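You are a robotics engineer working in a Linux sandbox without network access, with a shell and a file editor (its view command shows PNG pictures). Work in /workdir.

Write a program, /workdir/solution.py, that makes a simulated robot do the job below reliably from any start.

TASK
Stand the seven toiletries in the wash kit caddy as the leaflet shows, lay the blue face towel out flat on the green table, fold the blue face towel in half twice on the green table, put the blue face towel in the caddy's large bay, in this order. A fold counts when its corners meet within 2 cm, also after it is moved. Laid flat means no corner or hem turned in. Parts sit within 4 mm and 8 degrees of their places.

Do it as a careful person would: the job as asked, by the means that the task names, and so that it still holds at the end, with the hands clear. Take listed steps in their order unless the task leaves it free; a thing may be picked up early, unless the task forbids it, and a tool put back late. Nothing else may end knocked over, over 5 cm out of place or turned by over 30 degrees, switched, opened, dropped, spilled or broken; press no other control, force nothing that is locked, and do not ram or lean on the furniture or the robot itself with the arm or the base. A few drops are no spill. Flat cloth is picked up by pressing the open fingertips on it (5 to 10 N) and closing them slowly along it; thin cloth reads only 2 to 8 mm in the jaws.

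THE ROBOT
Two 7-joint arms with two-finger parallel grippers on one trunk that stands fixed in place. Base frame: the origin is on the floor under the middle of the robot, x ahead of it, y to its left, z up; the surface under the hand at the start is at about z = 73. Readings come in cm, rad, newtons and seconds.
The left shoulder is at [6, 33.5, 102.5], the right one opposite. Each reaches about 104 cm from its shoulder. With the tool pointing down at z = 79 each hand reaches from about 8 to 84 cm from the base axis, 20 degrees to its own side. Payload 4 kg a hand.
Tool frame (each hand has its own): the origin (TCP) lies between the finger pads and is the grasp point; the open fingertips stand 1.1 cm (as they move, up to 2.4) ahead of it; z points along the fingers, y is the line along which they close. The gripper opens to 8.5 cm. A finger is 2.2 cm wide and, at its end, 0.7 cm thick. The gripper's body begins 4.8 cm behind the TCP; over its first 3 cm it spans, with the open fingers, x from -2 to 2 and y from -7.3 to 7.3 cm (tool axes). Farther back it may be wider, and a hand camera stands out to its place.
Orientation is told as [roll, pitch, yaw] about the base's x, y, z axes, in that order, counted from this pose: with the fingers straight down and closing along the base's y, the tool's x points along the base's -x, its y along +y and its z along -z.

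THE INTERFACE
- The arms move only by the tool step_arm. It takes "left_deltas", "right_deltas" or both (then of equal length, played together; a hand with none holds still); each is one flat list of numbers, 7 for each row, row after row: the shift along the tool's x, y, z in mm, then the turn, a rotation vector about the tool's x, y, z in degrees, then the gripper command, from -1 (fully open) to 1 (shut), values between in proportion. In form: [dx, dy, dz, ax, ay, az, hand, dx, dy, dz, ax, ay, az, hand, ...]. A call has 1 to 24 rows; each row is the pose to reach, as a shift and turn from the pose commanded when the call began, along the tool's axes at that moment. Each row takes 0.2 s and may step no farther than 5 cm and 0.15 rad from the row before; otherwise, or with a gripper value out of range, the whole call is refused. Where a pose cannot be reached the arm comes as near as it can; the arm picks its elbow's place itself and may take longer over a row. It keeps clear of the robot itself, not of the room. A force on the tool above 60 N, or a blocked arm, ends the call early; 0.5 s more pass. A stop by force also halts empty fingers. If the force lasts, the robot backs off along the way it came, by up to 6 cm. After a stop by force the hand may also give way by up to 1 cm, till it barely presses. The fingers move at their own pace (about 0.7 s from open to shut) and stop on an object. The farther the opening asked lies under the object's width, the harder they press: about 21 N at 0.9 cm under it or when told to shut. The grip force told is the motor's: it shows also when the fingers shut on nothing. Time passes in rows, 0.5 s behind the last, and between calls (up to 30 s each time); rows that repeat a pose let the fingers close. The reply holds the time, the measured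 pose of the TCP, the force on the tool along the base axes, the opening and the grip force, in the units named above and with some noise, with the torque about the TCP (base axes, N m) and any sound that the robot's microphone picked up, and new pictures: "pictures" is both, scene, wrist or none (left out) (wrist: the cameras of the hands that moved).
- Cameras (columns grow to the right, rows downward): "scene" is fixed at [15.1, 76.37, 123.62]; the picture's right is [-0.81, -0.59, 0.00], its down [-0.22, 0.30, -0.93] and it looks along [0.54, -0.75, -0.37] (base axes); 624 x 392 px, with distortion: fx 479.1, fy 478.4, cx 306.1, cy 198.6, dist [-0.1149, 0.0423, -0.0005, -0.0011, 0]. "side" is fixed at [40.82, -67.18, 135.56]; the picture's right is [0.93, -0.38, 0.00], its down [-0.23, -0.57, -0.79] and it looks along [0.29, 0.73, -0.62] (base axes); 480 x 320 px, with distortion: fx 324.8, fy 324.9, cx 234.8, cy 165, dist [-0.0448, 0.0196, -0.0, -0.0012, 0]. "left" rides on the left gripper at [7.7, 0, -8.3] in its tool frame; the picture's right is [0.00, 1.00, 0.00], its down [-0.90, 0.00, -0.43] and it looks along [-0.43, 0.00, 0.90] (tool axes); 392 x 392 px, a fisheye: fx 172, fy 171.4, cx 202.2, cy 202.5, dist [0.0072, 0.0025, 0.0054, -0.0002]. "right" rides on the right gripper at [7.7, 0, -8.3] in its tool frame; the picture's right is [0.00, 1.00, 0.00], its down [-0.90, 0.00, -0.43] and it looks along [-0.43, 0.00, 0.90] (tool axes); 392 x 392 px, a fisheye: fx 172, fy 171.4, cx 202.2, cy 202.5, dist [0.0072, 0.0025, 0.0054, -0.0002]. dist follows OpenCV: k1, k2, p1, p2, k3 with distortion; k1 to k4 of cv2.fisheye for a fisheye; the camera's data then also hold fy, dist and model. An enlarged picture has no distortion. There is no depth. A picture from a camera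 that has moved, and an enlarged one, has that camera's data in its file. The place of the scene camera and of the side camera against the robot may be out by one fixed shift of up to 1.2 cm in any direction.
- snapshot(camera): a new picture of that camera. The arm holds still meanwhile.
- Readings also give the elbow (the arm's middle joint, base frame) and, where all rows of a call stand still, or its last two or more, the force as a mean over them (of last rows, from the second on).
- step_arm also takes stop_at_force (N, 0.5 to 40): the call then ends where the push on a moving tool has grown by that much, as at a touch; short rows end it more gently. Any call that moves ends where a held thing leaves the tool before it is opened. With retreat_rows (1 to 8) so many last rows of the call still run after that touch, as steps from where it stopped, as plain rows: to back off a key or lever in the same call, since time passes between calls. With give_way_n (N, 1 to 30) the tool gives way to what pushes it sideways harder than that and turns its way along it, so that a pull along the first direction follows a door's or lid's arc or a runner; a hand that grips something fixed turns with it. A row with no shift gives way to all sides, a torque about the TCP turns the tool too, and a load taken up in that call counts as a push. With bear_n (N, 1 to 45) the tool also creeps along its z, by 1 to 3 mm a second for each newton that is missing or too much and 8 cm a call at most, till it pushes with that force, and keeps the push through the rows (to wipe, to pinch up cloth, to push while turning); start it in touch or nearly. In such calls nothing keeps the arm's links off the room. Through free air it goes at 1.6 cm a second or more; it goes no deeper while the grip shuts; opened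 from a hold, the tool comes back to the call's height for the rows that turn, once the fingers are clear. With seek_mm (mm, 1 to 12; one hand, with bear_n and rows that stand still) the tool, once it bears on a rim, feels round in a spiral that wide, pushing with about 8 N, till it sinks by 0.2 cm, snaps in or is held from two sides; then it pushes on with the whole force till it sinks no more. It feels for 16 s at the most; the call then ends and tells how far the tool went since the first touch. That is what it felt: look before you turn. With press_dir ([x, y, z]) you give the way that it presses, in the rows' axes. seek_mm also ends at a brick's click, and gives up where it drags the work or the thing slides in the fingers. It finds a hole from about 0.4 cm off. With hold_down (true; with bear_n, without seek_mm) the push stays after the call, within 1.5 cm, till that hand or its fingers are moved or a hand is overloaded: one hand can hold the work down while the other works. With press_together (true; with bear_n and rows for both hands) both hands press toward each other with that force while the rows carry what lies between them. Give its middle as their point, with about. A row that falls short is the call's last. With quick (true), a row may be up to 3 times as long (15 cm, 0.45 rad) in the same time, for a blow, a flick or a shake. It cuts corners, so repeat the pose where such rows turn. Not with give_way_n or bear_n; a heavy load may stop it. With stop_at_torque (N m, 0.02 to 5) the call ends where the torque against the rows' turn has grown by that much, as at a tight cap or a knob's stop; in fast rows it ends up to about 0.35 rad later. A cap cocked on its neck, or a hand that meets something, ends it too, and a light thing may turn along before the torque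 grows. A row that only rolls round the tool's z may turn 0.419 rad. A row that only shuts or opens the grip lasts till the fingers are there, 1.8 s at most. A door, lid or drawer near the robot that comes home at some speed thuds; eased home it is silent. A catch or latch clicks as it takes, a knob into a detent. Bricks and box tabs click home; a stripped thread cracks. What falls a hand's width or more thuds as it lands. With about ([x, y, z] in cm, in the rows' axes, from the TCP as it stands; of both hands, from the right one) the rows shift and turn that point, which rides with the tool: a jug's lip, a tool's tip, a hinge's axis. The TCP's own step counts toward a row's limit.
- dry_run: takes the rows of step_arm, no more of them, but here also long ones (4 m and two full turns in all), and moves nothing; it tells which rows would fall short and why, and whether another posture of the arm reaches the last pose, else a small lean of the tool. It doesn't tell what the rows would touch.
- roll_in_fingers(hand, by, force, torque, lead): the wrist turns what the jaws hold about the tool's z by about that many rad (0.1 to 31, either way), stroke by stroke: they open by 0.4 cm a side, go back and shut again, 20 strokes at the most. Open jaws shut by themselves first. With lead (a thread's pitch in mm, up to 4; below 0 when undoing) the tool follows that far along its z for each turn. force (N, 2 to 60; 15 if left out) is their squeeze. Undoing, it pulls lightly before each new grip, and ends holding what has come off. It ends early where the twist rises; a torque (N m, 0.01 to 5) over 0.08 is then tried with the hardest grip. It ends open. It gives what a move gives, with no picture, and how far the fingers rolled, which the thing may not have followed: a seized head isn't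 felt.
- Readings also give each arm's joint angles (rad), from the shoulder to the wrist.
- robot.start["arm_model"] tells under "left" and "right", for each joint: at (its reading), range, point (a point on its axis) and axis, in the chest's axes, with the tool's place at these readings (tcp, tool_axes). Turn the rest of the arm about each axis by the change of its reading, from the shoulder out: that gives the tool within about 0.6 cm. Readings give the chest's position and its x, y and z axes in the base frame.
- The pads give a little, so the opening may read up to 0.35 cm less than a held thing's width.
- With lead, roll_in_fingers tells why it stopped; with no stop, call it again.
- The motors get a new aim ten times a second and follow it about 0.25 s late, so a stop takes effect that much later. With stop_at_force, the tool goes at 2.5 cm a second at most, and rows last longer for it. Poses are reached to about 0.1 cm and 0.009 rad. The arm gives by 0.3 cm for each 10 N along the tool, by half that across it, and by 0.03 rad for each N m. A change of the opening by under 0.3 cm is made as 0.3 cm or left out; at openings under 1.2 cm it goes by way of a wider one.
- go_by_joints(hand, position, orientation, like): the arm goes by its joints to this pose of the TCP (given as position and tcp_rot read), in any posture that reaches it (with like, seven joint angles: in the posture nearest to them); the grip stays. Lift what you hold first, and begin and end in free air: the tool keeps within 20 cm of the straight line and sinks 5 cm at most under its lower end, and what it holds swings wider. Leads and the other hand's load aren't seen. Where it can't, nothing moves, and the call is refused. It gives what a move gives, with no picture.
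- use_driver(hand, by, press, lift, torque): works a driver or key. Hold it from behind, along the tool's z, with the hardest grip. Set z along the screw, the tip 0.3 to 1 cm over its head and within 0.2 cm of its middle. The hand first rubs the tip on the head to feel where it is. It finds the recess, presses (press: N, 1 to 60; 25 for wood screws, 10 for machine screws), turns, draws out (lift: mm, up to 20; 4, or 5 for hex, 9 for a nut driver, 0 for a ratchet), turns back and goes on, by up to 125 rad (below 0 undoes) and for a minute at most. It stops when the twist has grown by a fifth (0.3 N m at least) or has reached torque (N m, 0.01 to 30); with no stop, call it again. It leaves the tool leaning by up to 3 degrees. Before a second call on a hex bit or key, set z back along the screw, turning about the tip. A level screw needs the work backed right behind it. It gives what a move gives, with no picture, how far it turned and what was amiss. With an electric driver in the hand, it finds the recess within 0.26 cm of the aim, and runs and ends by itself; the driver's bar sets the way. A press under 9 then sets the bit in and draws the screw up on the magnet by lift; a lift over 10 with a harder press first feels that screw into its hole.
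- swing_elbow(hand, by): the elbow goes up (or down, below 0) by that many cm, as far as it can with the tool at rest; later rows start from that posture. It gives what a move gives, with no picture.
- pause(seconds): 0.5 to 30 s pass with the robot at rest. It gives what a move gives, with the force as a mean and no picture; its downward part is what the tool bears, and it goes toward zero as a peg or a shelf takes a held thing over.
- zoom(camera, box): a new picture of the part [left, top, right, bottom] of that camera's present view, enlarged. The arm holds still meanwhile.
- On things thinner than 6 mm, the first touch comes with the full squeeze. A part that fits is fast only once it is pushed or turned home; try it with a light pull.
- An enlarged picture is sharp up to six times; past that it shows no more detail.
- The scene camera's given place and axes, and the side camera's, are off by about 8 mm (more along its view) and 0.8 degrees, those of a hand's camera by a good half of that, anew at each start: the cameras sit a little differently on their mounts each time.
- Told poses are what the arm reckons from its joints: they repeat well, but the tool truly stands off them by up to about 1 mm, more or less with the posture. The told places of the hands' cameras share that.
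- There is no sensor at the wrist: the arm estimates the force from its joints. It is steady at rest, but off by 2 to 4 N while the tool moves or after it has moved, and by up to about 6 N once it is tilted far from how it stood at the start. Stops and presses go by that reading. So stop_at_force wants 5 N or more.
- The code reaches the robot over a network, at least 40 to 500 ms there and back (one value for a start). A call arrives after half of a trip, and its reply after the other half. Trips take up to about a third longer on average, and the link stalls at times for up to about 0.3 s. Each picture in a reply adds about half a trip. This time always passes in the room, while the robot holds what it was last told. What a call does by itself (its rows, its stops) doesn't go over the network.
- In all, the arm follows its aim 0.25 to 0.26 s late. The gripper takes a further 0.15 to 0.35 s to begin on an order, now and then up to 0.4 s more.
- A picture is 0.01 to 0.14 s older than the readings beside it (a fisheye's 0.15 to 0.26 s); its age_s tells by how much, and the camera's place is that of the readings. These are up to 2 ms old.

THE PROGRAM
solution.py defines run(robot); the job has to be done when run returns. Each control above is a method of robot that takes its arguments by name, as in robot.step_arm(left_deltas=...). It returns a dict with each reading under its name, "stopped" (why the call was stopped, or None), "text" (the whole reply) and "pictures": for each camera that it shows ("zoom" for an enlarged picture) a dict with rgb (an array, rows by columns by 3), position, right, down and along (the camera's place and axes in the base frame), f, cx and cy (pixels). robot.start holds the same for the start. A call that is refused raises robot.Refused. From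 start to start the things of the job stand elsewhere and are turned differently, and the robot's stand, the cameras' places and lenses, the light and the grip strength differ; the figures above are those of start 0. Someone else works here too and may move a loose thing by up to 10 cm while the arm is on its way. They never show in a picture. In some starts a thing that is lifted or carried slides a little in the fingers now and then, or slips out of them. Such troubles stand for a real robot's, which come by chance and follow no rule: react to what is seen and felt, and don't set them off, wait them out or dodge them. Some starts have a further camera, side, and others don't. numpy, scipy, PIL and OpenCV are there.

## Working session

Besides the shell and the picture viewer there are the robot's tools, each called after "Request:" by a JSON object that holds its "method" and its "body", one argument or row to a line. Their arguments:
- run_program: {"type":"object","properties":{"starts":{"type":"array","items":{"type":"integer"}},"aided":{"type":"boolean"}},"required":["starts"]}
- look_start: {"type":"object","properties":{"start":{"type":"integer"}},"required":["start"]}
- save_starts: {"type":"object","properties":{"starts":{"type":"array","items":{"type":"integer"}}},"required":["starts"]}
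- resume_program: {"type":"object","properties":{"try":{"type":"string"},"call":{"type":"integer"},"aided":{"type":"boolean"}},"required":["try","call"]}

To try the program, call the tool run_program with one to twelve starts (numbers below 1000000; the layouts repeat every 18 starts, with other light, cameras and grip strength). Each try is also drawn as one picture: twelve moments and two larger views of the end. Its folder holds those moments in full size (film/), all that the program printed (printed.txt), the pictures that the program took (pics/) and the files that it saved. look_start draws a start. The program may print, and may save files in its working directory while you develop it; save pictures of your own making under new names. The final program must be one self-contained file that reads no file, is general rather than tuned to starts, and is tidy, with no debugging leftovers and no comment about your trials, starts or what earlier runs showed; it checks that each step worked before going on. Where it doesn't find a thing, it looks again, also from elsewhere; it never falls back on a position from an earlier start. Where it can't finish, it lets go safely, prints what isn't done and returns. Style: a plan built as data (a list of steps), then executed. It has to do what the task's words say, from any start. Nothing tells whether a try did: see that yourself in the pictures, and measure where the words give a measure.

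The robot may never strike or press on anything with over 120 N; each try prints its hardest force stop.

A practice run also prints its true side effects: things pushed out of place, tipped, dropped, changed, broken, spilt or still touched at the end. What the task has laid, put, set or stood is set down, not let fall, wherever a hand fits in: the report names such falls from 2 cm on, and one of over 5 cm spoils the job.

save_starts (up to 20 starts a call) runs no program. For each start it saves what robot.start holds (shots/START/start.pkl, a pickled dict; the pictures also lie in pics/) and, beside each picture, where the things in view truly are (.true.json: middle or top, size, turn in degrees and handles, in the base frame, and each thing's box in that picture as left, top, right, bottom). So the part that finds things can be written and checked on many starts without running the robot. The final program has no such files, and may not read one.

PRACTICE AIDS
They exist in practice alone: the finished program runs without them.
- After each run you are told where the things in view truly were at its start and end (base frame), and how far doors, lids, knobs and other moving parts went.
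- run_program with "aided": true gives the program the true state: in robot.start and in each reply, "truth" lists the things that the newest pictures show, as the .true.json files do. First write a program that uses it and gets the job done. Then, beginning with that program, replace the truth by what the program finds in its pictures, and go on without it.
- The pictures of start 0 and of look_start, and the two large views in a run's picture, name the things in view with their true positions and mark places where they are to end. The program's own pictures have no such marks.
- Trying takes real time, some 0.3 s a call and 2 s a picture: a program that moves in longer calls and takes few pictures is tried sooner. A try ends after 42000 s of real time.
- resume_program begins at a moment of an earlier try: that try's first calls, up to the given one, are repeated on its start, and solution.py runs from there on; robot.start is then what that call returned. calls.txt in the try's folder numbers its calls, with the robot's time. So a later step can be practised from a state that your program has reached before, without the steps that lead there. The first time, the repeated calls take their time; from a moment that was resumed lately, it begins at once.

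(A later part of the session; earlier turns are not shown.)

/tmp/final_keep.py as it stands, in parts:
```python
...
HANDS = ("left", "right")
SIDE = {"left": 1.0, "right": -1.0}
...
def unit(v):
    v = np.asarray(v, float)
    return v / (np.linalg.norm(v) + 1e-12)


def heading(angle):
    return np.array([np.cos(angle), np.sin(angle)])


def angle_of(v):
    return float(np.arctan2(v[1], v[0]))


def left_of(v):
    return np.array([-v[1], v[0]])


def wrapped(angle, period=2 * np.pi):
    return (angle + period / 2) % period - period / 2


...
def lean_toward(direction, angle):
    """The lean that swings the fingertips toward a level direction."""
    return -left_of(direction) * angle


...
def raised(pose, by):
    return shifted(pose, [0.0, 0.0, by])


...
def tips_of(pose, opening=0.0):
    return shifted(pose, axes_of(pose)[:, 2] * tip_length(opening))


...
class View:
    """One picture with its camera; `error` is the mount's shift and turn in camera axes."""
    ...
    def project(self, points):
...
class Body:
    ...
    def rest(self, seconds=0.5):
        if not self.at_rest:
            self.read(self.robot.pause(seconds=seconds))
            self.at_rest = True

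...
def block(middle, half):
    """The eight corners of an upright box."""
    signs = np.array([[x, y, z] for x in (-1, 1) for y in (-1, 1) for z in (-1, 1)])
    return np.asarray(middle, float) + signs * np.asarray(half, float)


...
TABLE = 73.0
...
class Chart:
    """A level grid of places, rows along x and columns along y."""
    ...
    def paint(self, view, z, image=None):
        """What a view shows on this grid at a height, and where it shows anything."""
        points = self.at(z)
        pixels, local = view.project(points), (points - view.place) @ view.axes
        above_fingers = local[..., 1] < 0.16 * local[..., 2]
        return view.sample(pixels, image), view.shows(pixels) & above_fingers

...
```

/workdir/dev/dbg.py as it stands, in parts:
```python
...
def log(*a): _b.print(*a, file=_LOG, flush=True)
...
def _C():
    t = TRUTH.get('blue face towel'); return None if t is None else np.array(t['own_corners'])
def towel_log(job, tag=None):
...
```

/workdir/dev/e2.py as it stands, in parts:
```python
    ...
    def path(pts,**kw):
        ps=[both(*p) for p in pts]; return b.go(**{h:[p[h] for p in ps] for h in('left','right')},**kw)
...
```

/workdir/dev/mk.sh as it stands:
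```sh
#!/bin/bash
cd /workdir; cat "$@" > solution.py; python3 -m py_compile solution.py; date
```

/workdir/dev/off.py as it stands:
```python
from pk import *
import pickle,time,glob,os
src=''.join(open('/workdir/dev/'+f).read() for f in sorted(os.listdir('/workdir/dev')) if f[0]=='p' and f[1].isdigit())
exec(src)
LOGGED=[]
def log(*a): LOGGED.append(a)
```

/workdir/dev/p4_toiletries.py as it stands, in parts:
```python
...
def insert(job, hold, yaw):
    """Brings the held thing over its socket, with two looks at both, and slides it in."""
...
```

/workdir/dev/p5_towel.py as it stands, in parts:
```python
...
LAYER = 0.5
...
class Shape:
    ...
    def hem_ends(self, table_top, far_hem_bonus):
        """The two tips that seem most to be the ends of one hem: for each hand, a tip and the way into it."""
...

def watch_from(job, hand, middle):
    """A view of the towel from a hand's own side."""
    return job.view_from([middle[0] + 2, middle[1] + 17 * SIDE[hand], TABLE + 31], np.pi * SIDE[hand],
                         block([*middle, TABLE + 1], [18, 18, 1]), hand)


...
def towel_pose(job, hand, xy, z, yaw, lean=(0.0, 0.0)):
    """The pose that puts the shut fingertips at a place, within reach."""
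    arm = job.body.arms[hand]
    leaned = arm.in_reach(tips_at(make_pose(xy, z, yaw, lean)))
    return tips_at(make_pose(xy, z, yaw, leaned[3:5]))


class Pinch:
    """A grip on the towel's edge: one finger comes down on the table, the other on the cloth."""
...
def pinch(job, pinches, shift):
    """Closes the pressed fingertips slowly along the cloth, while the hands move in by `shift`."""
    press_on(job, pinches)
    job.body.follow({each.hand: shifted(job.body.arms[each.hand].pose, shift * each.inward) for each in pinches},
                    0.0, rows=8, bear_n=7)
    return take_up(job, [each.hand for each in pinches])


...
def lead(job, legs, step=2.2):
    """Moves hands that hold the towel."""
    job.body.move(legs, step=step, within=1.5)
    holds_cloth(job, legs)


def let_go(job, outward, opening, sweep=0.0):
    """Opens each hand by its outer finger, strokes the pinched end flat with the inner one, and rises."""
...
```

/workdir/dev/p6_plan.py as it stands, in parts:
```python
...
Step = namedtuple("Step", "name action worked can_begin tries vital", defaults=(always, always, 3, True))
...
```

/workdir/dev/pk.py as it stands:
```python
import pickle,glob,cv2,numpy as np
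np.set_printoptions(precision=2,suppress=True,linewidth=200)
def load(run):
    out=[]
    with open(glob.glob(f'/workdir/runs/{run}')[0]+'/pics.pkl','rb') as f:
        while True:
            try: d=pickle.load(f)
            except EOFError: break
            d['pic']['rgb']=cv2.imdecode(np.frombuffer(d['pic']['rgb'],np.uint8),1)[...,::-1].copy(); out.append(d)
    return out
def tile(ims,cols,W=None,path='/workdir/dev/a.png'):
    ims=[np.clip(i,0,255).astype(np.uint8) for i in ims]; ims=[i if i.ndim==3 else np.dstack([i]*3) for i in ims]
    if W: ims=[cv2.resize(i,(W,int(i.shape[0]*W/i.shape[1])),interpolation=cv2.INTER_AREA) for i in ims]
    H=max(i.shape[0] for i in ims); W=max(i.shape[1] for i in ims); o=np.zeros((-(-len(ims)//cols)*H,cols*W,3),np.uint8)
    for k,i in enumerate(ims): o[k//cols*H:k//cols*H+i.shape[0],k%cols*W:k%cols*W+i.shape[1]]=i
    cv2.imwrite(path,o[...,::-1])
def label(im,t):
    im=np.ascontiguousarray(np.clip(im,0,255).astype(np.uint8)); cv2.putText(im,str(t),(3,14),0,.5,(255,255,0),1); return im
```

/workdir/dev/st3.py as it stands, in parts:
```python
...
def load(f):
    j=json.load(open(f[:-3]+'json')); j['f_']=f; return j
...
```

```bash
cd /workdir; for d in runs/027_*; do echo $d; grep -h '^LAYERS\|^PRINT' $d/log.txt | grep -v "all steps\|not done" | cut -c1-150; done; grep -h '^TOWEL\|^ENDS\|^pairs\|^GRIPS\|^span\|^work' runs/027_start354/log.txt | cut -c1-200 | sed 's/quad.*//'
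```

```text
runs/027_start354
PRINT lay the towel out flat: the check failed
PRINT lay the towel out flat: the check failed
PRINT lay the towel out flat: the check failed
PRINT lay the towel out flat: the check failed
PRINT lay the towel out flat: the check failed
PRINT lay the towel out flat: the check failed
PRINT lay the towel out flat: the check failed
PRINT lay the towel out flat: the check failed
runs/027_start355
PRINT lay the towel out flat: the check failed
LAYERS A 1.41 d 0.48 W 13.21 true A 1.58 d 0.97 max 1.60 x[-0.   0.3 -0.3] y[-0.6  0.1  1. ]
LAYERS A 1.41 d 0.51 W 13.19 true A 1.58 d 0.97 max 1.60 x[-0.   0.3 -0.3] y[-0.6  0.1  1. ]
runs/027_start356
PRINT lay the towel out flat: the check failed
LAYERS A 0.87 d -0.40 W 13.84 true A 1.50 d 0.45 max 1.50 x[0.3 0.6 0.6] y[-0.8 -1.1  0.4]
LAYERS stroke [0.1 1.2] 1.29
LAYERS A 1.38 d 0.65 W 13.09 true A 1.51 d 1.24 max 1.51 x[0.4 0.7 0.5] y[-0.3 -0.3  1.2]
runs/027_start357
PRINT stand the talc box in the caddy: the talc box slipped out of the fingers
LAYERS A 1.86 d 1.38 W 12.57 true A 1.74 d 1.06 max 1.80 x[0.3 0.8 0.8] y[-0.7 -0.3  1.1]
LAYERS stroke [-0.13 -2.  ] 1.3
LAYERS A 1.38 d 0.59 W 13.13 true A 1.25 d 0.16 max 1.39 x[0.2 0.6 0.8] y[-1.1 -1.1  0.2]
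runs/027_start358
PRINT lay the towel out flat: the check failed
LAYERS A 0.84 d -0.44 W 13.87 true A 1.12 d 0.33 max 1.14 x[0.1 0.4 0.3] y[-0.8 -0.6  0.3]
LAYERS stroke [0.13 1.26] 1.21
LAYERS A 1.56 d 0.68 W 13.06 true A 1.50 d 1.01 max 1.50 x[0.1 0.4 0.1] y[-0.5 -0.1  1. ]
runs/027_start359
PRINT stand the shampoo bottle in the caddy: the shampoo bottle slipped out of the fingers
PRINT lay the towel out flat: the check failed
LAYERS A 1.68 d 0.60 W 13.12 true A 1.73 d 1.07 max 1.84 x[-0.3  0.1  0.3] y[-0.7 -0.4  1.1]
LAYERS A 1.65 d 0.59 W 13.13 true A 1.73 d 1.07 max 1.84 x[-0.3  0.1  0.3] y[-0.7 -0.4  1.1]
runs/027_start360
PRINT lay the towel out flat: the check failed
LAYERS A 1.20 d 0.50 W 13.19 true A 1.40 d 0.61 max 1.41 x[0.3 0.7 0.9] y[-0.3 -0.8  0.6]
LAYERS A 1.20 d 0.52 W 13.18 true A 1.40 d 0.61 max 1.41 x[0.3 0.7 0.9] y[-0.3 -0.8  0.6]
runs/027_start361
PRINT stand the cologne bottle in the caddy: the cologne bottle slipped out of the fingers
PRINT lay the towel out flat: the check failed
LAYERS A 1.17 d -0.02 W 13.57 true A 1.28 d 0.21 max 1.32 x[0.3 0.4 0.1] y[-0.8 -1.1  0.2]
LAYERS A 1.17 d 0.09 W 13.49 true A 1.28 d 0.21 max 1.32 x[0.3 0.4 0.1] y[-0.8 -1.1  0.2]
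runs/027_start362
LAYERS A 1.26 d -0.23 W 13.71 true A 0.96 d -0.50 max 1.61 x[-0.7 -0.   0. ] y[-1.5 -1.2 -0.5]
LAYERS stroke [0.08 0.92] 1.48
LAYERS A 1.38 d -0.41 W 13.84 true A 1.48 d 0.00 max 1.57 x[-0.5  0.2  0. ] y[-1.5 -1.2  0. ]
runs/027_start363
LAYERS A 0.72 d -0.84 W 14.15 true A 1.15 d -0.21 max 1.40 x[-0.1  0.3 -0.1] y[-0.8 -1.4 -0.2]
LAYERS stroke [0.31 1.88] 1.19
LAYERS A 0.99 d 0.38 W 13.28 true A 1.34 d 1.10 max 1.43 x[-0.1  0.4 -0.1] y[-0.2 -0.2  1.1]
runs/027_start364
PRINT lay the towel out flat: the check failed
LAYERS A 1.35 d 0.29 W 13.34 true A 1.39 d 0.35 max 1.40 x[0.1 0.4 0.2] y[-0.5 -1.   0.4]
LAYERS A 1.17 d 0.04 W 13.52 true A 1.39 d 0.35 max 1.40 x[0.1 0.4 0.2] y[-0.5 -1.   0.4]
runs/027_start365
PRINT lay the towel out flat: the check failed
PRINT lay the towel out flat: the check failed
PRINT lay the towel out flat: the check failed
PRINT lay the towel out flat: the check failed
PRINT lay the towel out flat: the check failed
PRINT lay the towel out flat: the check failed
LAYERS A 1.17 d 0.48 W 13.20 true A 1.18 d 0.63 max 1.20 x[0.3 0.7 0.1] y[-0.6  0.2  0.6]
LAYERS A 1.17 d 0.50 W 13.20 true A 1.18 d 0.63 max 1.20 x[0.3 0.7 0.1] y[-0.6  0.2  0.6]
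work place [67.75 10.47]
TOWEL  find_towel c2 [73.2 -7.2 73.3] d0 [-5.9 15.3  0. ] d1 [-14.2  10.3   0.9] d3 [ 6.5 23.9  0.2] top 78.6 open 0.43 
pairs [(np.float64(7.22), array([79.58, 16.65, 73.09, -7.32])), (np.float64(4.67), array([79.58, 16.65, 58.6 ,  2.22])), (np.float64(4.27), array([59.91,  8.95, 73.09, -7.32]))]
ENDS {'left': (3, 0.13), 'right': (2, 0.17)}
GRIPS [0.6, 0.64]
span 22.490000000000002 None
TOWEL  lay_out c2 [81.1 -4.5 73.3] d0 [-19.6  26.1   0.3] d1 [-22.   2.   0.] d3 [ 1.  28.2  0.4] top 76.1 open 0.87 
pairs [(np.float64(6.82), array([82.14, 23.57, 81.23, -4.75])), (np.float64(5.38), array([61.15, 21.51, 56.07, -3.18]))]
ENDS {'left': (3, 0.14), 'right': (2, 0.28)}
GRIPS [0.36, 0.64]
span 23.01 None
TOWEL  lay_out c2 [80.9 -3.3 73.3] d0 [-28.1  28.9   0. ] d1 [-22.7   1.1   0. ] d3 [ 0.2 28.3  0.6] top 75.1 open 0.96 
pairs [(np.float64(7.07), array([52.67, 25.66, 55.39, -3.11])), (np.float64(6.92), array([81.21, 24.84, 80.93, -3.54]))]
ENDS {'left': (0, 0.14), 'right': (1, 2.96)}
GRIPS [0.6, 0.52]
span 25.669999999999998 None
TOWEL  lay_out c2 [74.7 -7.9 73.3] d0 [-22.5  32.7   0. ] d1 [-19.9   4.6   0. ] d3 [ 5.9 28.   0.6] top 75.2 open 0.92 
pairs [(np.float64(7.83), array([80.76, 19.83, 74.78, -8.14])), (np.float64(7.66), array([52.03, 24.88, 50.62, -3.62]))]
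ENDS {'left': (3, 0.32), 'right': (2, 0.26)}
GRIPS [0.64, 0.44]
span 23.01 None
TOWEL  lay_out c2 [81.4 -3.5 73.3] d0 [-23.7  27.8   0. ] d1 [-22.6   0.2   0. ] d3 [-0.8 28.4  0.6] top 75.0 open 0.92 
pairs [(np.float64(7.13), array([80.75, 24.7 , 81.42, -3.79])), (np.float64(6.73), array([54.86, 24.51, 55.82, -4.04]))]
ENDS {'left': (3, 0.25), 'right': (2, 0.29)}
GRIPS [0.33, 0.44]
span 22.95 None
TOWEL  lay_out c2 [81.8 -3.1 73.3] d0 [-28.3  28.3   0. ] d1 [-23.6   0.1   0. ] d3 [ 0.  28.1  0.5] top 75.5 open 0.95 
pairs [(np.float64(7.1), array([81.94, 24.82, 81.75, -3.32])), (np.float64(7.08), array([53.33, 25.27, 55.46, -3.46]))]
ENDS {'left': (3, 0.22), 'right': (2, 0.23)}
GRIPS [0.6, 0.44]
span 22.07 None
TOWEL  lay_out c2 [81.5 -5.9 73.3] d0 [-27.3  30.2   0. ] d1 [-23.    2.2   0. ] d3 [ 0.9 28.   0.3] top 75.5 open 0.96 
pairs [(np.float64(7.05), array([54.16, 24.37, 55.86, -4.26])), (np.float64(6.83), array([82.41, 21.88, 81.43, -6.22]))]
ENDS {'left': (0, 0.08), 'right': (1, 2.7)}
GRIPS [0.44, 0.72]
span 25.65 None
TOWEL  lay_out c2 [76.4 -7.1 73.3] d0 [-23.5  32.3   0. ] d1 [-22.4   4.3   0. ] d3 [ 4.9 28.2  0.5] top 75.4 open 0.95 
pairs [(np.float64(7.82), array([52.79, 25.24, 50.63, -3.32])), (np.float64(7.66), array([81.35, 21.02, 76.48, -7.3 ]))]
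ENDS {'left': (0, 0.12), 'right': (1, 3.41)}
GRIPS [0.6, 0.56]
span 25.549999999999997 None
TOWEL  lay_out c2 [76.4 -7.6 73.3] d0 [-23.6  32.2   0. ] d1 [-22.2   4.1   0. ] d3 [ 4.9 28.2  0.5] top 75.2 open 0.93 
```

```bash
cd /workdir && cat > dev/t45.py <<'EOF'
import sys; sys.path.insert(0,'/workdir/dev')
from off import *
P=load(sys.argv[1]); ims=[]
for p in P:
    if 'watch_from' in p['by'] and p['cam']=='right':
        c=np.array(p['truth']['blue face towel']['own_corners']); v=View(p['pic'],p['err']['right']); m=np.array(p['truth']['blue face towel']['centre'][:2])
        ch=Chart(m-21,m+21,0.11); im=np.ascontiguousarray(ch.paint(v,73.3)[0][::-1,::-1]).astype(np.uint8)
        for k in range(4): cv2.putText(im,str(k),tuple(np.int32((m+21-c[k,:2])/.11)[::-1].tolist()),0,.5,(255,0,0),1)
        ims.append(label(im,p['n']))
tile(ims,5,380)
EOF
python3 dev/t45.py '027_*354'
```

```text
(no output)
```

View /workdir/dev/a.png

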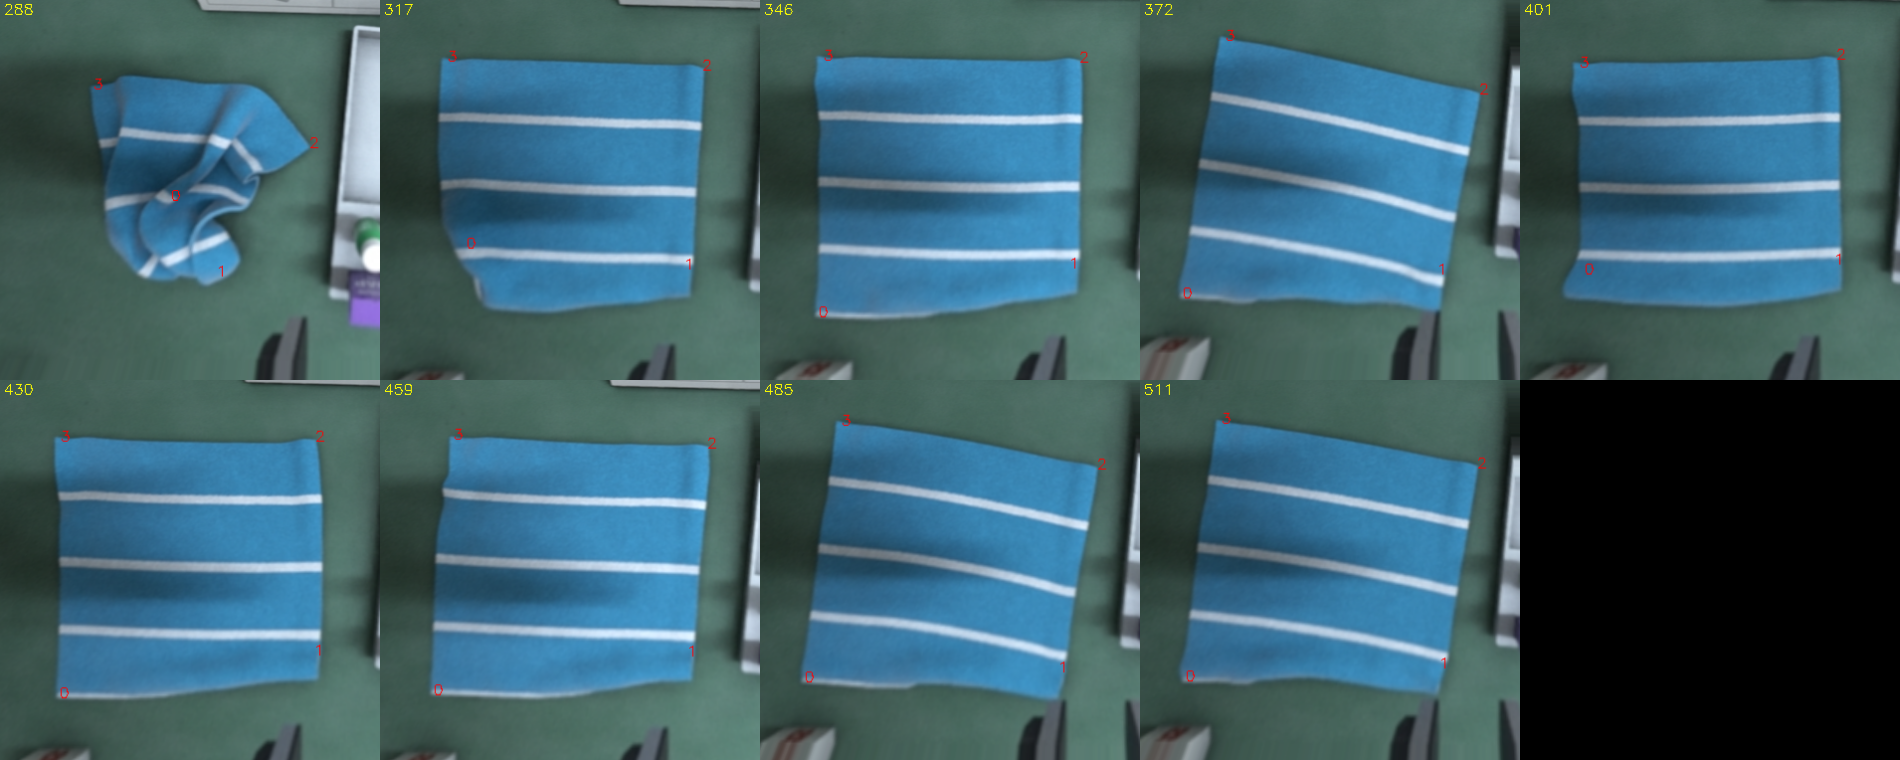

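```bash
cd /workdir; for r in 019 022 023 024 025 026 027; do echo -n "$r: "; for d in runs/${r}_*; do n=$(cat $d/printed.txt $d/log.txt 2>/dev/null | grep -c "lay the towel out flat: "); echo -n "${d: -3}($(( ${d: -3} % 18 ))):$n "; done; echo; done; grep -h '^TOWEL\|^ENDS\|^GRIPS\|^span\|^work' runs/027_start365/log.txt | cut -c1-200 | sed 's/quad.*//' | head -32; python3 dev/t45.py '027_*365'; grep -n "^#3[12][0-9] \|^#33[0-9]" runs/027_start354/log.txt | cut -c1-190 | sed 's/ q\[[^]]*\]//g'
```

```text
019: 282(12):1 283(13):1 284(14):1 285(15):0 286(16):1 287(17):1 288(0):1 289(1):1 290(2):1 291(3):2 292(4):1 293(5):1 
022: 300(12):1 301(13):1 302(14):1 303(15):1 304(16):1 305(17):1 306(0):1 307(1):1 308(2):0 309(3):0 310(4):1 311(5):1 
023: 312(6):1 313(7):0 314(8):1 315(9):1 316(10):1 317(11):1 318(12):1 319(13):1 320(14):1 321(15):0 322(16):1 323(17):1 
024: 324(0):1 325(1):1 326(2):0 327(3):2 328(4):1 329(5):0 330(6):3 331(7):1 332(8):1 333(9):1 334(10):1 335(11):1 
025: 342(0):1 343(1):1 344(2):1 345(3):0 346(4):1 347(5):0 348(6):1 349(7):2 350(8):1 351(9):1 352(10):1 353(11):1 
026: 301(13):1 304(16):1 313(7):1 317(11):1 322(16):1 327(3):0 335(11):1 345(3):0 347(5):1 348(6):2 349(7):1 350(8):0 
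027: 354(12):8 355(13):1 356(14):1 357(15):0 358(16):1 359(17):1 360(0):1 361(1):1 362(2):0 363(3):0 364(4):1 365(5):6 
work place [57.75  3.23]
TOWEL  find_towel c2 [60.4 -6.6 73.3] d0 [-8.9 12.8  0. ] d1 [-17.2   6.9   2.4] d3 [-2.6 25.   0.2] top 78.1 open 0.43 
ENDS {'left': (3, 0.21), 'right': (2, 0.08)}
GRIPS [0.83, 0.61]
span 22.46 None
TOWEL  lay_out c2 [ 71.4 -11.   73.3] d0 [-27.6  28.9   0.3] d1 [-27.5   0.5   0.1] d3 [ 0.4 27.9  0.5] top 73.8 open 0.98 
ENDS {'left': (0, 0.26), 'right': (1, 0.12)}
GRIPS [0.61, 0.35]
span 25.12 None
TOWEL  lay_out c2 [ 70.  -11.8  73.3] d0 [-27.8  28.3   0.1] d1 [-28.4   0.9   0.2] d3 [ 0.8 28.4  0.7] top 74.0 open 0.99 
ENDS {'left': (3, 0.25), 'right': (2, 0.1)}
GRIPS [0.7, 0.38]
span 22.549999999999997 None
TOWEL  lay_out c2 [ 71.1 -11.5  73.3] d0 [-24.1  29.2   0. ] d1 [-24.5   1.4   0. ] d3 [ 1.  28.   0.8] top 75.9 open 0.94 
ENDS {'left': (0, 1.71), 'right': (1, 1.47)}
GRIPS [0.64, 0.48]
span 24.83 None
TOWEL  lay_out c2 [ 66.  -11.1  73.3] d0 [-22.2  28.5   0. ] d1 [-22.1   0.1   0.1] d3 [-1.1 28.4  0.6] top 76.1 open 0.83 
ENDS {'left': (3, 0.15), 'right': (2, 0.14)}
GRIPS [0.7, 0.64]
span 22.630000000000003 None
TOWEL  lay_out c2 [ 70.9 -11.4  73.3] d0 [-27.8  29.9   0. ] d1 [-24.2   1.9   0. ] d3 [ 0.6 28.1  0.6] top 75.9 open 0.98 
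ENDS {'left': (0, 0.09), 'right': (1, 1.67)}
GRIPS [0.61, 0.51]
span 25.08 None
TOWEL  lay_out c2 [ 65.7 -15.7  73.3] d0 [-21.6  33.2   0. ] d1 [-26.7   5.7   0. ] d3 [ 5.9 27.8  0.7] top 74.6 open 0.98 
ENDS {'left': (0, 0.23), 'right': (1, 0.84)}
GRIPS [0.61, 0.38]
span 25.08 None
TOWEL  lay_out c2 [ 69.6 -12.9  73.3] d0 [-27.2  29.6   0. ] d1 [-28.5   2.    0. ] d3 [ 1.5 28.6  0.8] top 74.1 open 1.0 
GRIPS [0.45, 0.45]
TOWEL hang fold_away c2 [ 70.  -12.7  73.3] d0 [-1.8 27.7  1.2] d1 [-2.9  0.   1.1] d3 [ 0.7 28.6  0.8] top 76.1 open 0.5 
377:#310 530s step rise<go<watch_from<see_towel<lay_out<attempt<execute L[78.81 26.68 93.09][   1   12 -180] F[-1  1 -2] w3.56 g0
378:#311 532s step go<watch_from<see_towel<lay_out<attempt<execute L[61.96 27.51 95.59][   0    0 -180] F[0 0 0] w3.56 g0
379:#313 533s zoom watch_from<see_towel<lay_out<attempt<execute
380:#314 535s step rise<go<watch_from<see_towel<lay_out<attempt<execute R[78.35 -5.98 92.88][ -7  18 179] F[0 0 1] w3.52 g0
381:#315 537s step go<watch_from<see_towel<lay_out<attempt<execute R[62.14 -6.47 95.57][  -1    1 -180] F[-2 -1  2] w3.52 g0
382:#317 538s zoom watch_from<see_towel<lay_out<attempt<execute
389:#318 540s step go<press_on<pinch<lay_out<attempt<execute L[79.69 22.15 84.53][  6  10 172] F[ 0  1 -2] w5.04 g0
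390:#319 542s step go<press_on<pinch<lay_out<attempt<execute R[78.88 -2.84 84.63][ -6  17 174] F[-1  1  0] w5.04 g0
391:#321 544s zoom still_there<press_on<pinch<lay_out<attempt<execute
393:#322 544s zoom still_there<press_on<pinch<lay_out<attempt<execute
395:#323 546s step press_on<pinch<lay_out<attempt<execute L[79.7  22.14 78.57][  6   8 172] F[-1  1  0] w5.04 g0 R[78.97 -2.8  78.67][ -6  17 174] F[ 0 
396:#324 548s step press_on<pinch<lay_out<attempt<execute L[79.69 22.31 75.78][  6   9 172] F[0 0 0] w5.04 g0 R[78.87 -2.89 75.83][ -6  17 173] F[1 0 2]
397:#325 549s step press_on<pinch<lay_out<attempt<execute L[79.96 22.21 75.43][  6   9 172] F[-3  1  4] w5.08 g0 R[78.95 -2.85 75.65][ -6  17 173] F[1 0
398:#326 551s step pinch<lay_out<attempt<execute L[79.93 21.27 75.64][  6   9 172] F[-1  2  7] w0.64 g4 R[79.33 -1.93 75.85][ -6  18 173] F[-1 -2  8] w0
399:#327 553s step take_up<pinch<lay_out<attempt<execute L[79.72 21.18 75.79][  6   9 172] F[-1  1  0] w0.36 g36 R[79.12 -1.87 76.16][ -6  17 173] F[2 1
401:#328 555s step lead<lay_out<attempt<execute L[79.71 21.18 83.74][  6   9 172] F[ 0  1 -2] w0.36 g36 R[79.16 -1.9  84.16][ -6  17 173] F[1 0 0] w0.6 
402:#329 560s step lead<lay_out<attempt<execute L[ 54.47  21.8  106.49][  0   8 180] F[ 0  0 -1] w0.36 g36 R[ 54.48  -0.86 106.43][  0   8 180] F[0 0 1]
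403:#330 561s step lay_out<attempt<execute L[ 52.82  22.02 106.42][  0   8 180] F[ 0  0 -1] w0.36 g36 R[ 52.78  -1.02 106.39][  0   8 180] F[2 0 0] w0.6
405:#332 568s step lead<lay_out<attempt<execute L[78.72 22.19 76.1 ][   0    8 -180] F[-2  1 -1] w0.36 g36 R[78.42 -1.36 76.21][ -4  18 179] F[0 0 3] w0
406:#333 569s step let_go<lay_out<attempt<execute R[78.44 -2.85 76.19][ -4  18 179] F[0 2 1] w3.56 g0
407:#334 571s step let_go<lay_out<attempt<execute R[78.45 -5.8  76.17][ -4  18 179] F[0 1 2] w3.56 g0
408:#335 573s step let_go<lay_out<attempt<execute R[78.48 -5.77 83.19][ -4  18 179] F[ 0  0 -2] w3.56 g0
409:#336 574s step let_go<lay_out<attempt<execute L[78.77 23.81 76.21][   0    8 -180] F[-2  0 -1] w3.56 g0
410:#337 576s step let_go<lay_out<attempt<execute L[78.75 26.76 76.13][   0    8 -180] F[ 0  0 -1] w3.56 g0
411:#338 578s step let_go<lay_out<attempt<execute L[78.77 26.76 83.18][   0    8 -180] F[-1  0 -2] w3.56 g0
412:#339 579s step rise<go<watch_from<see_towel<lay_out<attempt<execute L[78.73 26.81 92.96][   1   12 -180] F[ 0  1 -2] w3.56 g0
```

View /workdir/dev/a.png

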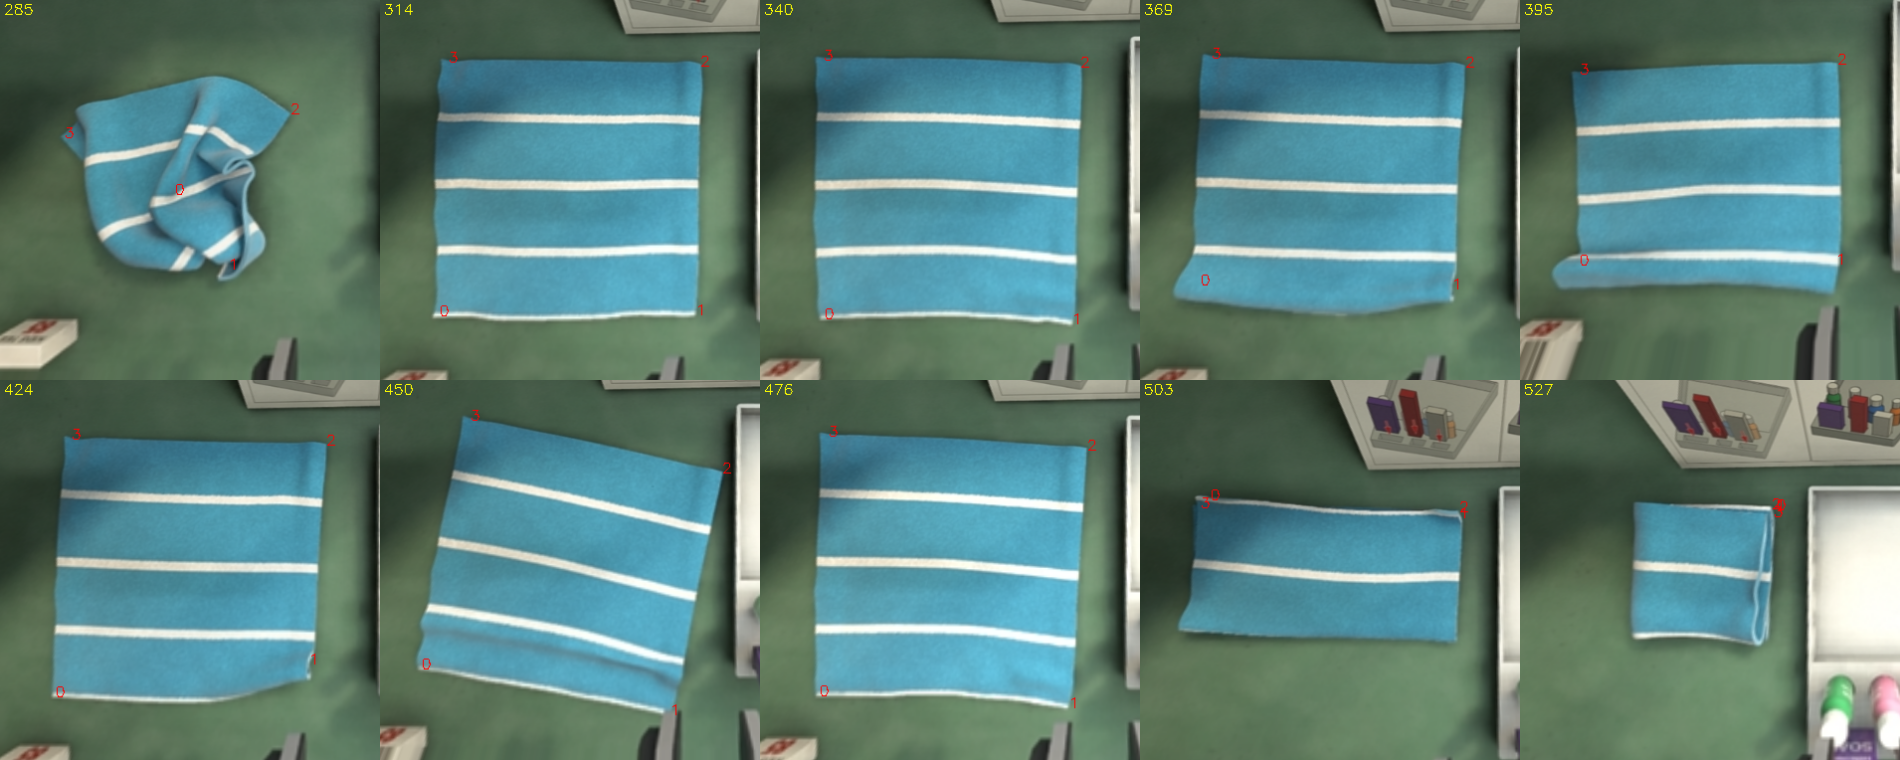

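```bash
cd /workdir && cat > dev/e15.py <<'EOF'

def make_plan(job):
    return [Step("find the caddy", find_caddy), Step("match", match_cameras, vital=False), Step("find the towel", find_towel), Step('exp', _exp, tries=2)]
def _exp(job):
    towel, body = job.towel, job.body
    ends = towel.hem_ends(job.table_top, 0.7); pinches = []
    along = unit(ends["left"][0] - ends["right"][0]); way = 1
    for hand, (tip, into) in ends.items():
        turn, straight = -SIDE[hand] * way, angle_of(-SIDE[hand] * along)
        hem = heading(straight + np.clip(wrapped(angle_of(into) - turn * np.pi / 4 - straight), -0.45, 0.45))
        side, yaw = turn * left_of(hem), angle_of(-SIDE[hand] * hem) - np.pi / 2 + np.pi * SIDE[hand]
        pinches.append(Pinch(job, hand, tip + 1.6 * (hem + side), hem, yaw, 5.0, LAYER, 0.1))
    held = pinch(job, pinches, 1.0)
    x, y = job.table_top.work_place
    def both(ahead, z, span=22.6, lean=.15):
        return {hand: towel_pose(job, hand, (x + ahead, y + SIDE[hand] * span / 2), TABLE + z, np.pi * SIDE[hand], lean_toward(heading(0.0), lean)) for hand in HANDS}
    def path(pts, **k):
        legs = [both(a, z, **k) for a, z in pts]; return {hand: [p[hand] for p in legs] for hand in HANDS}
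    scene = View(body.robot.start['pictures']['scene'])
    def see(tag):
        px = scene.project(block([x - 8, y, TABLE + 16], [16, 15, 17])); lo, hi = np.maximum(px.min(0), 0), np.minimum(px.max(0), [624, 392])
        body.robot.zoom(camera='scene', box=[int(v) for v in (*lo, *hi)]); c = _C(); h = tips_of(job.left.pose)
        log('EXP', tag, 'c0', (c[0] - [h[0], y, TABLE]).round(1), 'c1', (c[1] - [h[0], y, TABLE]).round(1), 'len', np.linalg.norm(c[[0, 1]] - c[[3, 2]], axis=1).round(1), 'mid', round(TRUTH['blue face towel']['centre'][0] - h[0], 1))
    lead(job, {hand: raised(body.arms[hand].pose, 8.0) for hand in HANDS})
    lead(job, both(-13, 31, max(np.linalg.norm(held["left"] - held["right"]), 19.0)), step=1.6)
    for v in ('base', 'base', 'shallow', 'base', 'fast', 'base', 'swing', 'base', 'lean', 'slow'):
        k = dict(lean=-0.2) if v == 'lean' else {}
        lead(job, both(-3 if v == 'swing' else -14.6, 29 if v in ('swing', 'fast') else 31, **k), step=2.0); body.rest(1.0); see('  hang')
        if v in ('base', 'lean'): lead(job, path(((-14.6, 28), (-7.6, 21), (2.4, 11)), **k))
        if v == 'shallow': lead(job, path(((-14.6, 28), (-4, 23), (5.4, 11))))
        if v == 'fast': lead(job, path(((-7.6, 22), (2.4, 11.5))), step=4.97)
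        if v == 'swing': lead(job, path(((-12.6, 28), (-5.6, 21), (3.4, 11))), step=4.97)
        if v == 'slow':
            for z in (27, 25, 23, 21): lead(job, both(13.4 - z, z)); see(f'    z{z}')
            lead(job, both(2.4, 11))
        see(v)
    let_go(job, dict.fromkeys(HANDS, np.zeros(2)), 4.0)
EOF
dev/mk.sh dev/p[1-6]_*.py dev/e15.py dev/dbg.py
```

```text
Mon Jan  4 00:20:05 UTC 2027
```

Request:
{"method": "run_program", "body": {
  "starts": [354,365,330,349,291],
  "aided": true
}}

```text
start 354: the program ran to its end; ended at 239 s after 122 calls; force stops 0; side effects: none; picture: runs/028_start354/film.png
truly, at the start (base frame, cm): wash kit caddy middle [70.7, -20.6, 74.2], turned -95.0 degrees; shampoo bottle middle [50.1, -27.7, 77.4], turned 172.0 degrees; cologne bottle middle [44.5, -20.1, 77.4], turned 46.0 degrees; mouthwash bottle middle [49.6, -36.7, 76.9], turned -169.0 degrees; lotion bottle middle [73.1, -37.5, 77.0], turned -122.0 degrees; soap box middle [50.0, 2.0, 76.6], turned -40.0 degrees; toothpaste box middle [56.2, -35.9, 78.2], turned -63.0 degrees; talc box middle [50.7, -7.1, 76.8], turned 101.0 degrees; blue face towel middle [68.5, 6.0, 74.8], its own corners [[67.3, 8.1, 73.3], [59.0, 3.1, 74.2], [73.2, -7.2, 73.3], [79.7, 16.7, 73.5]], 43% lying open; green table top [74.7, 27.0, 73.0], turned -90.0 degrees; caddy's large bay top [75.5, -21.1, 73.4], turned -95.0 degrees; orange plug middle [49.6, -47.2, 73.5], turned 0.0 degrees; red plug middle [54.2, -47.2, 73.5], turned 0.0 degrees; price block middle [46.2, 25.0, 75.0], turned -90.0 degrees; green plug middle [45.2, -47.1, 73.6], turned 0.0 degrees; blue plug middle [58.7, -58.6, 73.6], turned 0.0 degrees
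truly, at the end (base frame, cm): wash kit caddy middle [70.7, -20.6, 74.2], turned -95.0 degrees; shampoo bottle middle [50.1, -27.7, 77.4], turned 172.0 degrees; cologne bottle middle [44.5, -20.1, 77.4], turned 46.0 degrees; mouthwash bottle middle [49.6, -36.7, 76.9], turned -169.0 degrees; lotion bottle middle [73.1, -37.5, 77.0], turned -122.0 degrees; soap box middle [50.0, 2.0, 76.6], turned -40.0 degrees; toothpaste box middle [56.2, -35.9, 78.2], turned -63.0 degrees; talc box middle [50.7, -7.1, 76.8], turned 101.0 degrees; blue face towel middle [65.8, 23.1, 73.7], its own corners [[53.0, 36.2, 73.6], [55.3, 7.5, 73.5], [76.8, 11.9, 73.3], [73.8, 37.8, 73.7]], 72% lying open; green table top [74.7, 27.0, 73.0], turned -90.0 degrees; caddy's large bay top [75.5, -21.1, 73.4], turned -95.0 degrees; yellow t-shirt middle [61.9, 48.0, 75.2], its own corners (two of the hem, then the upper outer ends) [[56.9, 45.6, 73.3], [62.3, 48.6, 73.2], [65.1, 41.8, 73.1], [57.5, 59.5, 73.1]], the middle of its top edge [66.4, 51.5, 73.2], 22% lying open; price block middle [46.2, 25.0, 75.0], turned -90.0 degrees; wash kit leaflet middle [97.3, -16.7, 86.3], turned -91.0 degrees
all steps are done

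start 365: the program ran to its end; ended at 226 s after 122 calls; force stops 0; side effects: none; picture: runs/028_start365/film.png
truly, at the start (base frame, cm): wash kit caddy middle [58.3, -27.0, 74.2], turned -90.0 degrees; shampoo bottle middle [36.6, -33.6, 77.4], turned -1.0 degrees; cologne bottle middle [44.3, -41.9, 77.4], turned 39.0 degrees; mouthwash bottle middle [67.0, -42.8, 76.9], turned 49.0 degrees; lotion bottle middle [37.2, -41.5, 77.0], turned -69.0 degrees; soap box middle [35.0, -5.3, 76.6], turned 148.0 degrees; toothpaste box middle [36.0, -16.1, 78.2], turned -170.0 degrees; talc box middle [50.7, -42.9, 76.8], turned 161.0 degrees; blue face towel middle [52.0, 4.5, 74.8], its own corners [[51.5, 6.2, 73.3], [43.2, 0.3, 75.7], [60.4, -6.6, 73.3], [57.8, 18.4, 73.5]], 43% lying open; green table top [64.7, 22.0, 73.0], turned -90.0 degrees; caddy's large bay top [63.1, -27.0, 73.4], turned -90.0 degrees; red plug middle [44.2, -52.2, 73.5], turned 0.0 degrees; price block middle [36.2, 20.0, 75.0], turned -90.0 degrees; orange plug middle [39.6, -52.2, 73.5], turned 0.0 degrees; green plug middle [35.2, -52.1, 73.6], turned 0.0 degrees; blue plug middle [48.7, -63.6, 73.6], turned 0.0 degrees
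truly, at the end (base frame, cm): wash kit caddy middle [58.3, -27.0, 74.2], turned -90.0 degrees; shampoo bottle middle [36.6, -33.6, 77.4], turned -1.0 degrees; cologne bottle middle [44.3, -41.9, 77.4], turned 39.0 degrees; mouthwash bottle middle [67.0, -42.8, 76.9], turned 49.0 degrees; lotion bottle middle [37.2, -41.5, 77.0], turned -69.0 degrees; soap box middle [35.0, -5.3, 76.6], turned 148.0 degrees; toothpaste box middle [36.0, -16.1, 78.2], turned -170.0 degrees; talc box middle [50.7, -42.9, 76.8], turned 161.0 degrees; blue face towel middle [56.1, 14.1, 73.5], its own corners [[42.9, 28.7, 73.6], [42.9, -0.1, 73.4], [64.0, -0.5, 73.3], [71.6, 26.6, 73.3]], 89% lying open; green table top [64.7, 22.0, 73.0], turned -90.0 degrees; caddy's large bay top [63.1, -27.0, 73.4], turned -90.0 degrees; yellow t-shirt middle [51.9, 43.0, 75.2], its own corners (two of the hem, then the upper outer ends) [[46.9, 40.7, 73.3], [52.3, 43.6, 73.2], [55.1, 36.8, 73.1], [47.5, 54.5, 73.1]], the middle of its top edge [56.4, 46.5, 73.2], 22% lying open; price block middle [36.2, 20.0, 75.0], turned -90.0 degrees; wash kit leaflet middle [84.8, -23.7, 86.3], turned -89.0 degrees
all steps are done

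start 330: the program ran to its end; ended at 216 s after 122 calls; force stops 0; side effects: none; picture: runs/028_start330/film.png
truly, at the start (base frame, cm): wash kit caddy middle [63.3, -32.0, 74.2], turned -90.0 degrees; shampoo bottle middle [44.3, -32.8, 77.4], turned -42.0 degrees; cologne bottle middle [39.4, -41.2, 77.4], turned 7.0 degrees; mouthwash bottle middle [71.7, -45.9, 76.9], turned 12.0 degrees; lotion bottle middle [45.2, -43.7, 77.0], turned -156.0 degrees; soap box middle [45.2, -11.3, 76.6], turned 144.0 degrees; toothpaste box middle [43.0, -17.0, 78.2], turned -163.0 degrees; talc box middle [43.0, -21.8, 76.8], turned 161.0 degrees; blue face towel middle [61.6, 0.7, 74.6], its own corners [[60.7, 2.2, 73.3], [52.3, -3.8, 75.3], [69.8, -10.9, 73.3], [69.3, 14.8, 73.5]], 45% lying open; green table top [69.7, 17.0, 73.0], turned -90.0 degrees; caddy's large bay top [68.1, -32.0, 73.4], turned -90.0 degrees; price block middle [41.2, 15.0, 75.0], turned -90.0 degrees; red plug middle [49.2, -57.2, 73.5], turned 0.0 degrees; orange plug middle [44.6, -57.2, 73.5], turned 0.0 degrees; green plug middle [40.2, -57.1, 73.6], turned 0.0 degrees; blue plug middle [53.7, -68.6, 73.6], turned 0.0 degrees
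truly, at the end (base frame, cm): wash kit caddy middle [63.3, -32.0, 74.2], turned -90.0 degrees; shampoo bottle middle [44.3, -32.8, 77.4], turned -42.0 degrees; cologne bottle middle [39.4, -41.2, 77.4], turned 7.0 degrees; mouthwash bottle middle [71.7, -45.9, 76.9], turned 12.0 degrees; lotion bottle middle [45.2, -43.7, 77.0], turned -156.0 degrees; soap box middle [45.2, -11.3, 76.6], turned 144.0 degrees; toothpaste box middle [43.0, -17.0, 78.2], turned -163.0 degrees; talc box middle [43.0, -21.8, 76.8], turned 161.0 degrees; blue face towel middle [60.9, 11.1, 73.8], its own corners [[50.8, 24.9, 73.3], [50.1, -3.8, 73.5], [70.4, -0.2, 73.3], [64.5, 26.8, 77.3]], 65% lying open; green table top [69.7, 17.0, 73.0], turned -90.0 degrees; caddy's large bay top [68.1, -32.0, 73.4], turned -90.0 degrees; yellow t-shirt middle [56.9, 38.0, 75.2], its own corners (two of the hem, then the upper outer ends) [[51.9, 35.6, 73.3], [57.3, 38.6, 73.2], [60.1, 31.8, 73.1], [52.5, 49.5, 73.1]], the middle of its top edge [61.4, 41.5, 73.2], 22% lying open; price block middle [41.2, 15.0, 75.0], turned -90.0 degrees; wash kit leaflet middle [89.5, -28.8, 86.3], turned -92.0 degrees
all steps are done

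start 349: the program ran to its end; ended at 262 s after 122 calls; force stops 0; side effects: none; picture: runs/028_start349/film.png
truly, at the start (base frame, cm): wash kit caddy middle [53.3, -22.0, 74.2], turned -90.0 degrees; shampoo bottle middle [49.2, -36.3, 77.4], turned -49.0 degrees; cologne bottle middle [32.7, -12.3, 77.4], turned 33.0 degrees; mouthwash bottle middle [27.9, -31.3, 76.9], turned 169.0 degrees; lotion bottle middle [35.5, -37.4, 77.0], turned -63.0 degrees; soap box middle [34.1, -29.9, 76.6], turned -82.0 degrees; toothpaste box middle [33.5, -18.9, 78.2], turned 113.0 degrees; talc box middle [33.1, 7.1, 76.8], turned 122.0 degrees; blue face towel middle [45.9, 9.2, 74.7], its own corners [[44.8, 10.5, 73.4], [36.7, 3.6, 75.1], [54.8, -1.8, 73.3], [52.9, 23.4, 73.5]], 44% lying open; green table top [59.7, 27.0, 73.0], turned -90.0 degrees; caddy's large bay top [58.1, -22.0, 73.4], turned -90.0 degrees; red plug middle [39.2, -47.2, 73.5], turned 0.0 degrees; wash kit leaflet middle [80.5, -19.0, 86.3], turned -89.0 degrees; orange plug middle [34.6, -47.2, 73.5], turned 0.0 degrees; blue plug middle [43.7, -58.6, 73.6], turned 0.0 degrees; price block middle [31.2, 25.0, 75.0], turned -90.0 degrees
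truly, at the end (base frame, cm): wash kit caddy middle [53.3, -22.0, 74.2], turned -90.0 degrees; shampoo bottle middle [49.2, -36.3, 77.4], turned -49.0 degrees; cologne bottle middle [32.7, -12.3, 77.4], turned 33.0 degrees; mouthwash bottle middle [27.9, -31.3, 76.9], turned 169.0 degrees; lotion bottle middle [35.5, -37.4, 77.0], turned -63.0 degrees; soap box middle [34.1, -29.9, 76.6], turned -82.0 degrees; toothpaste box middle [33.5, -18.9, 78.2], turned 113.0 degrees; talc box middle [33.1, 7.1, 76.8], turned 122.0 degrees; blue face towel middle [52.5, 23.7, 73.7], its own corners [[40.8, 36.9, 73.6], [41.7, 8.2, 73.4], [66.1, 14.4, 73.3], [55.8, 39.7, 73.7]], 73% lying open; green table top [59.7, 27.0, 73.0], turned -90.0 degrees; caddy's large bay top [58.1, -22.0, 73.4], turned -90.0 degrees; yellow t-shirt middle [46.9, 48.0, 75.2], its own corners (two of the hem, then the upper outer ends) [[41.9, 45.7, 73.3], [47.3, 48.6, 73.2], [50.1, 41.8, 73.1], [42.5, 59.5, 73.1]], the middle of its top edge [51.4, 51.5, 73.2], 22% lying open; price block middle [31.2, 25.0, 75.0], turned -90.0 degrees; wash kit leaflet middle [80.5, -19.0, 86.3], turned -89.0 degrees
all steps are done

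start 291: the program ran to its end; ended at 245 s after 121 calls; force stops 0; side effects: none; picture: runs/028_start291/film.png
truly, at the start (base frame, cm): wash kit caddy middle [58.4, -29.1, 74.2], turned -93.0 degrees; shampoo bottle middle [68.4, -43.4, 77.4], turned -44.0 degrees; cologne bottle middle [44.8, -13.1, 77.4], turned 26.0 degrees; mouthwash bottle middle [38.1, -22.8, 76.9], turned -10.0 degrees; lotion bottle middle [32.4, -44.2, 77.0], turned -16.0 degrees; soap box middle [33.1, -13.0, 76.6], turned 93.0 degrees; toothpaste box middle [34.6, -36.3, 78.2], turned -118.0 degrees; talc box middle [40.7, 2.2, 76.8], turned -25.0 degrees; blue face towel middle [59.9, 7.0, 74.7], its own corners [[59.0, 8.7, 73.3], [49.3, 3.5, 74.7], [66.5, -6.6, 73.3], [70.2, 18.6, 73.5]], 46% lying open; green table top [64.7, 22.0, 73.0], turned -90.0 degrees; caddy's large bay top [63.2, -29.4, 73.4], turned -93.0 degrees; price block middle [36.2, 20.0, 75.0], turned -90.0 degrees; red plug middle [44.2, -52.2, 73.5], turned 0.0 degrees; orange plug middle [39.6, -52.2, 73.5], turned 0.0 degrees; green plug middle [35.2, -52.1, 73.6], turned 0.0 degrees; blue plug middle [48.7, -63.6, 73.6], turned 0.0 degrees
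truly, at the end (base frame, cm): wash kit caddy middle [58.4, -29.1, 74.2], turned -93.0 degrees; shampoo bottle middle [68.4, -43.4, 77.4], turned -44.0 degrees; cologne bottle middle [44.8, -13.1, 77.4], turned 26.0 degrees; mouthwash bottle middle [38.1, -22.8, 76.9], turned -10.0 degrees; lotion bottle middle [32.4, -44.2, 77.0], turned -16.0 degrees; soap box middle [33.1, -13.0, 76.6], turned 93.0 degrees; toothpaste box middle [34.6, -36.3, 78.2], turned -118.0 degrees; talc box middle [40.7, 2.2, 76.8], turned -25.0 degrees; blue face towel middle [58.6, 10.5, 73.5], its own corners [[45.4, 25.2, 73.6], [45.6, -3.6, 73.4], [69.8, -3.9, 73.3], [60.2, 19.1, 74.3]], 84% lying open; green table top [64.7, 22.0, 73.0], turned -90.0 degrees; caddy's large bay top [63.2, -29.4, 73.4], turned -93.0 degrees; yellow t-shirt middle [51.9, 43.0, 75.2], its own corners (two of the hem, then the upper outer ends) [[46.9, 40.7, 73.3], [52.3, 43.6, 73.2], [55.1, 36.8, 73.1], [47.5, 54.5, 73.1]], the middle of its top edge [56.4, 46.5, 73.2], 22% lying open; wash kit leaflet middle [86.8, -20.3, 86.3], turned -94.0 degrees; price block middle [36.2, 20.0, 75.0], turned -90.0 degrees
all steps are done
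```

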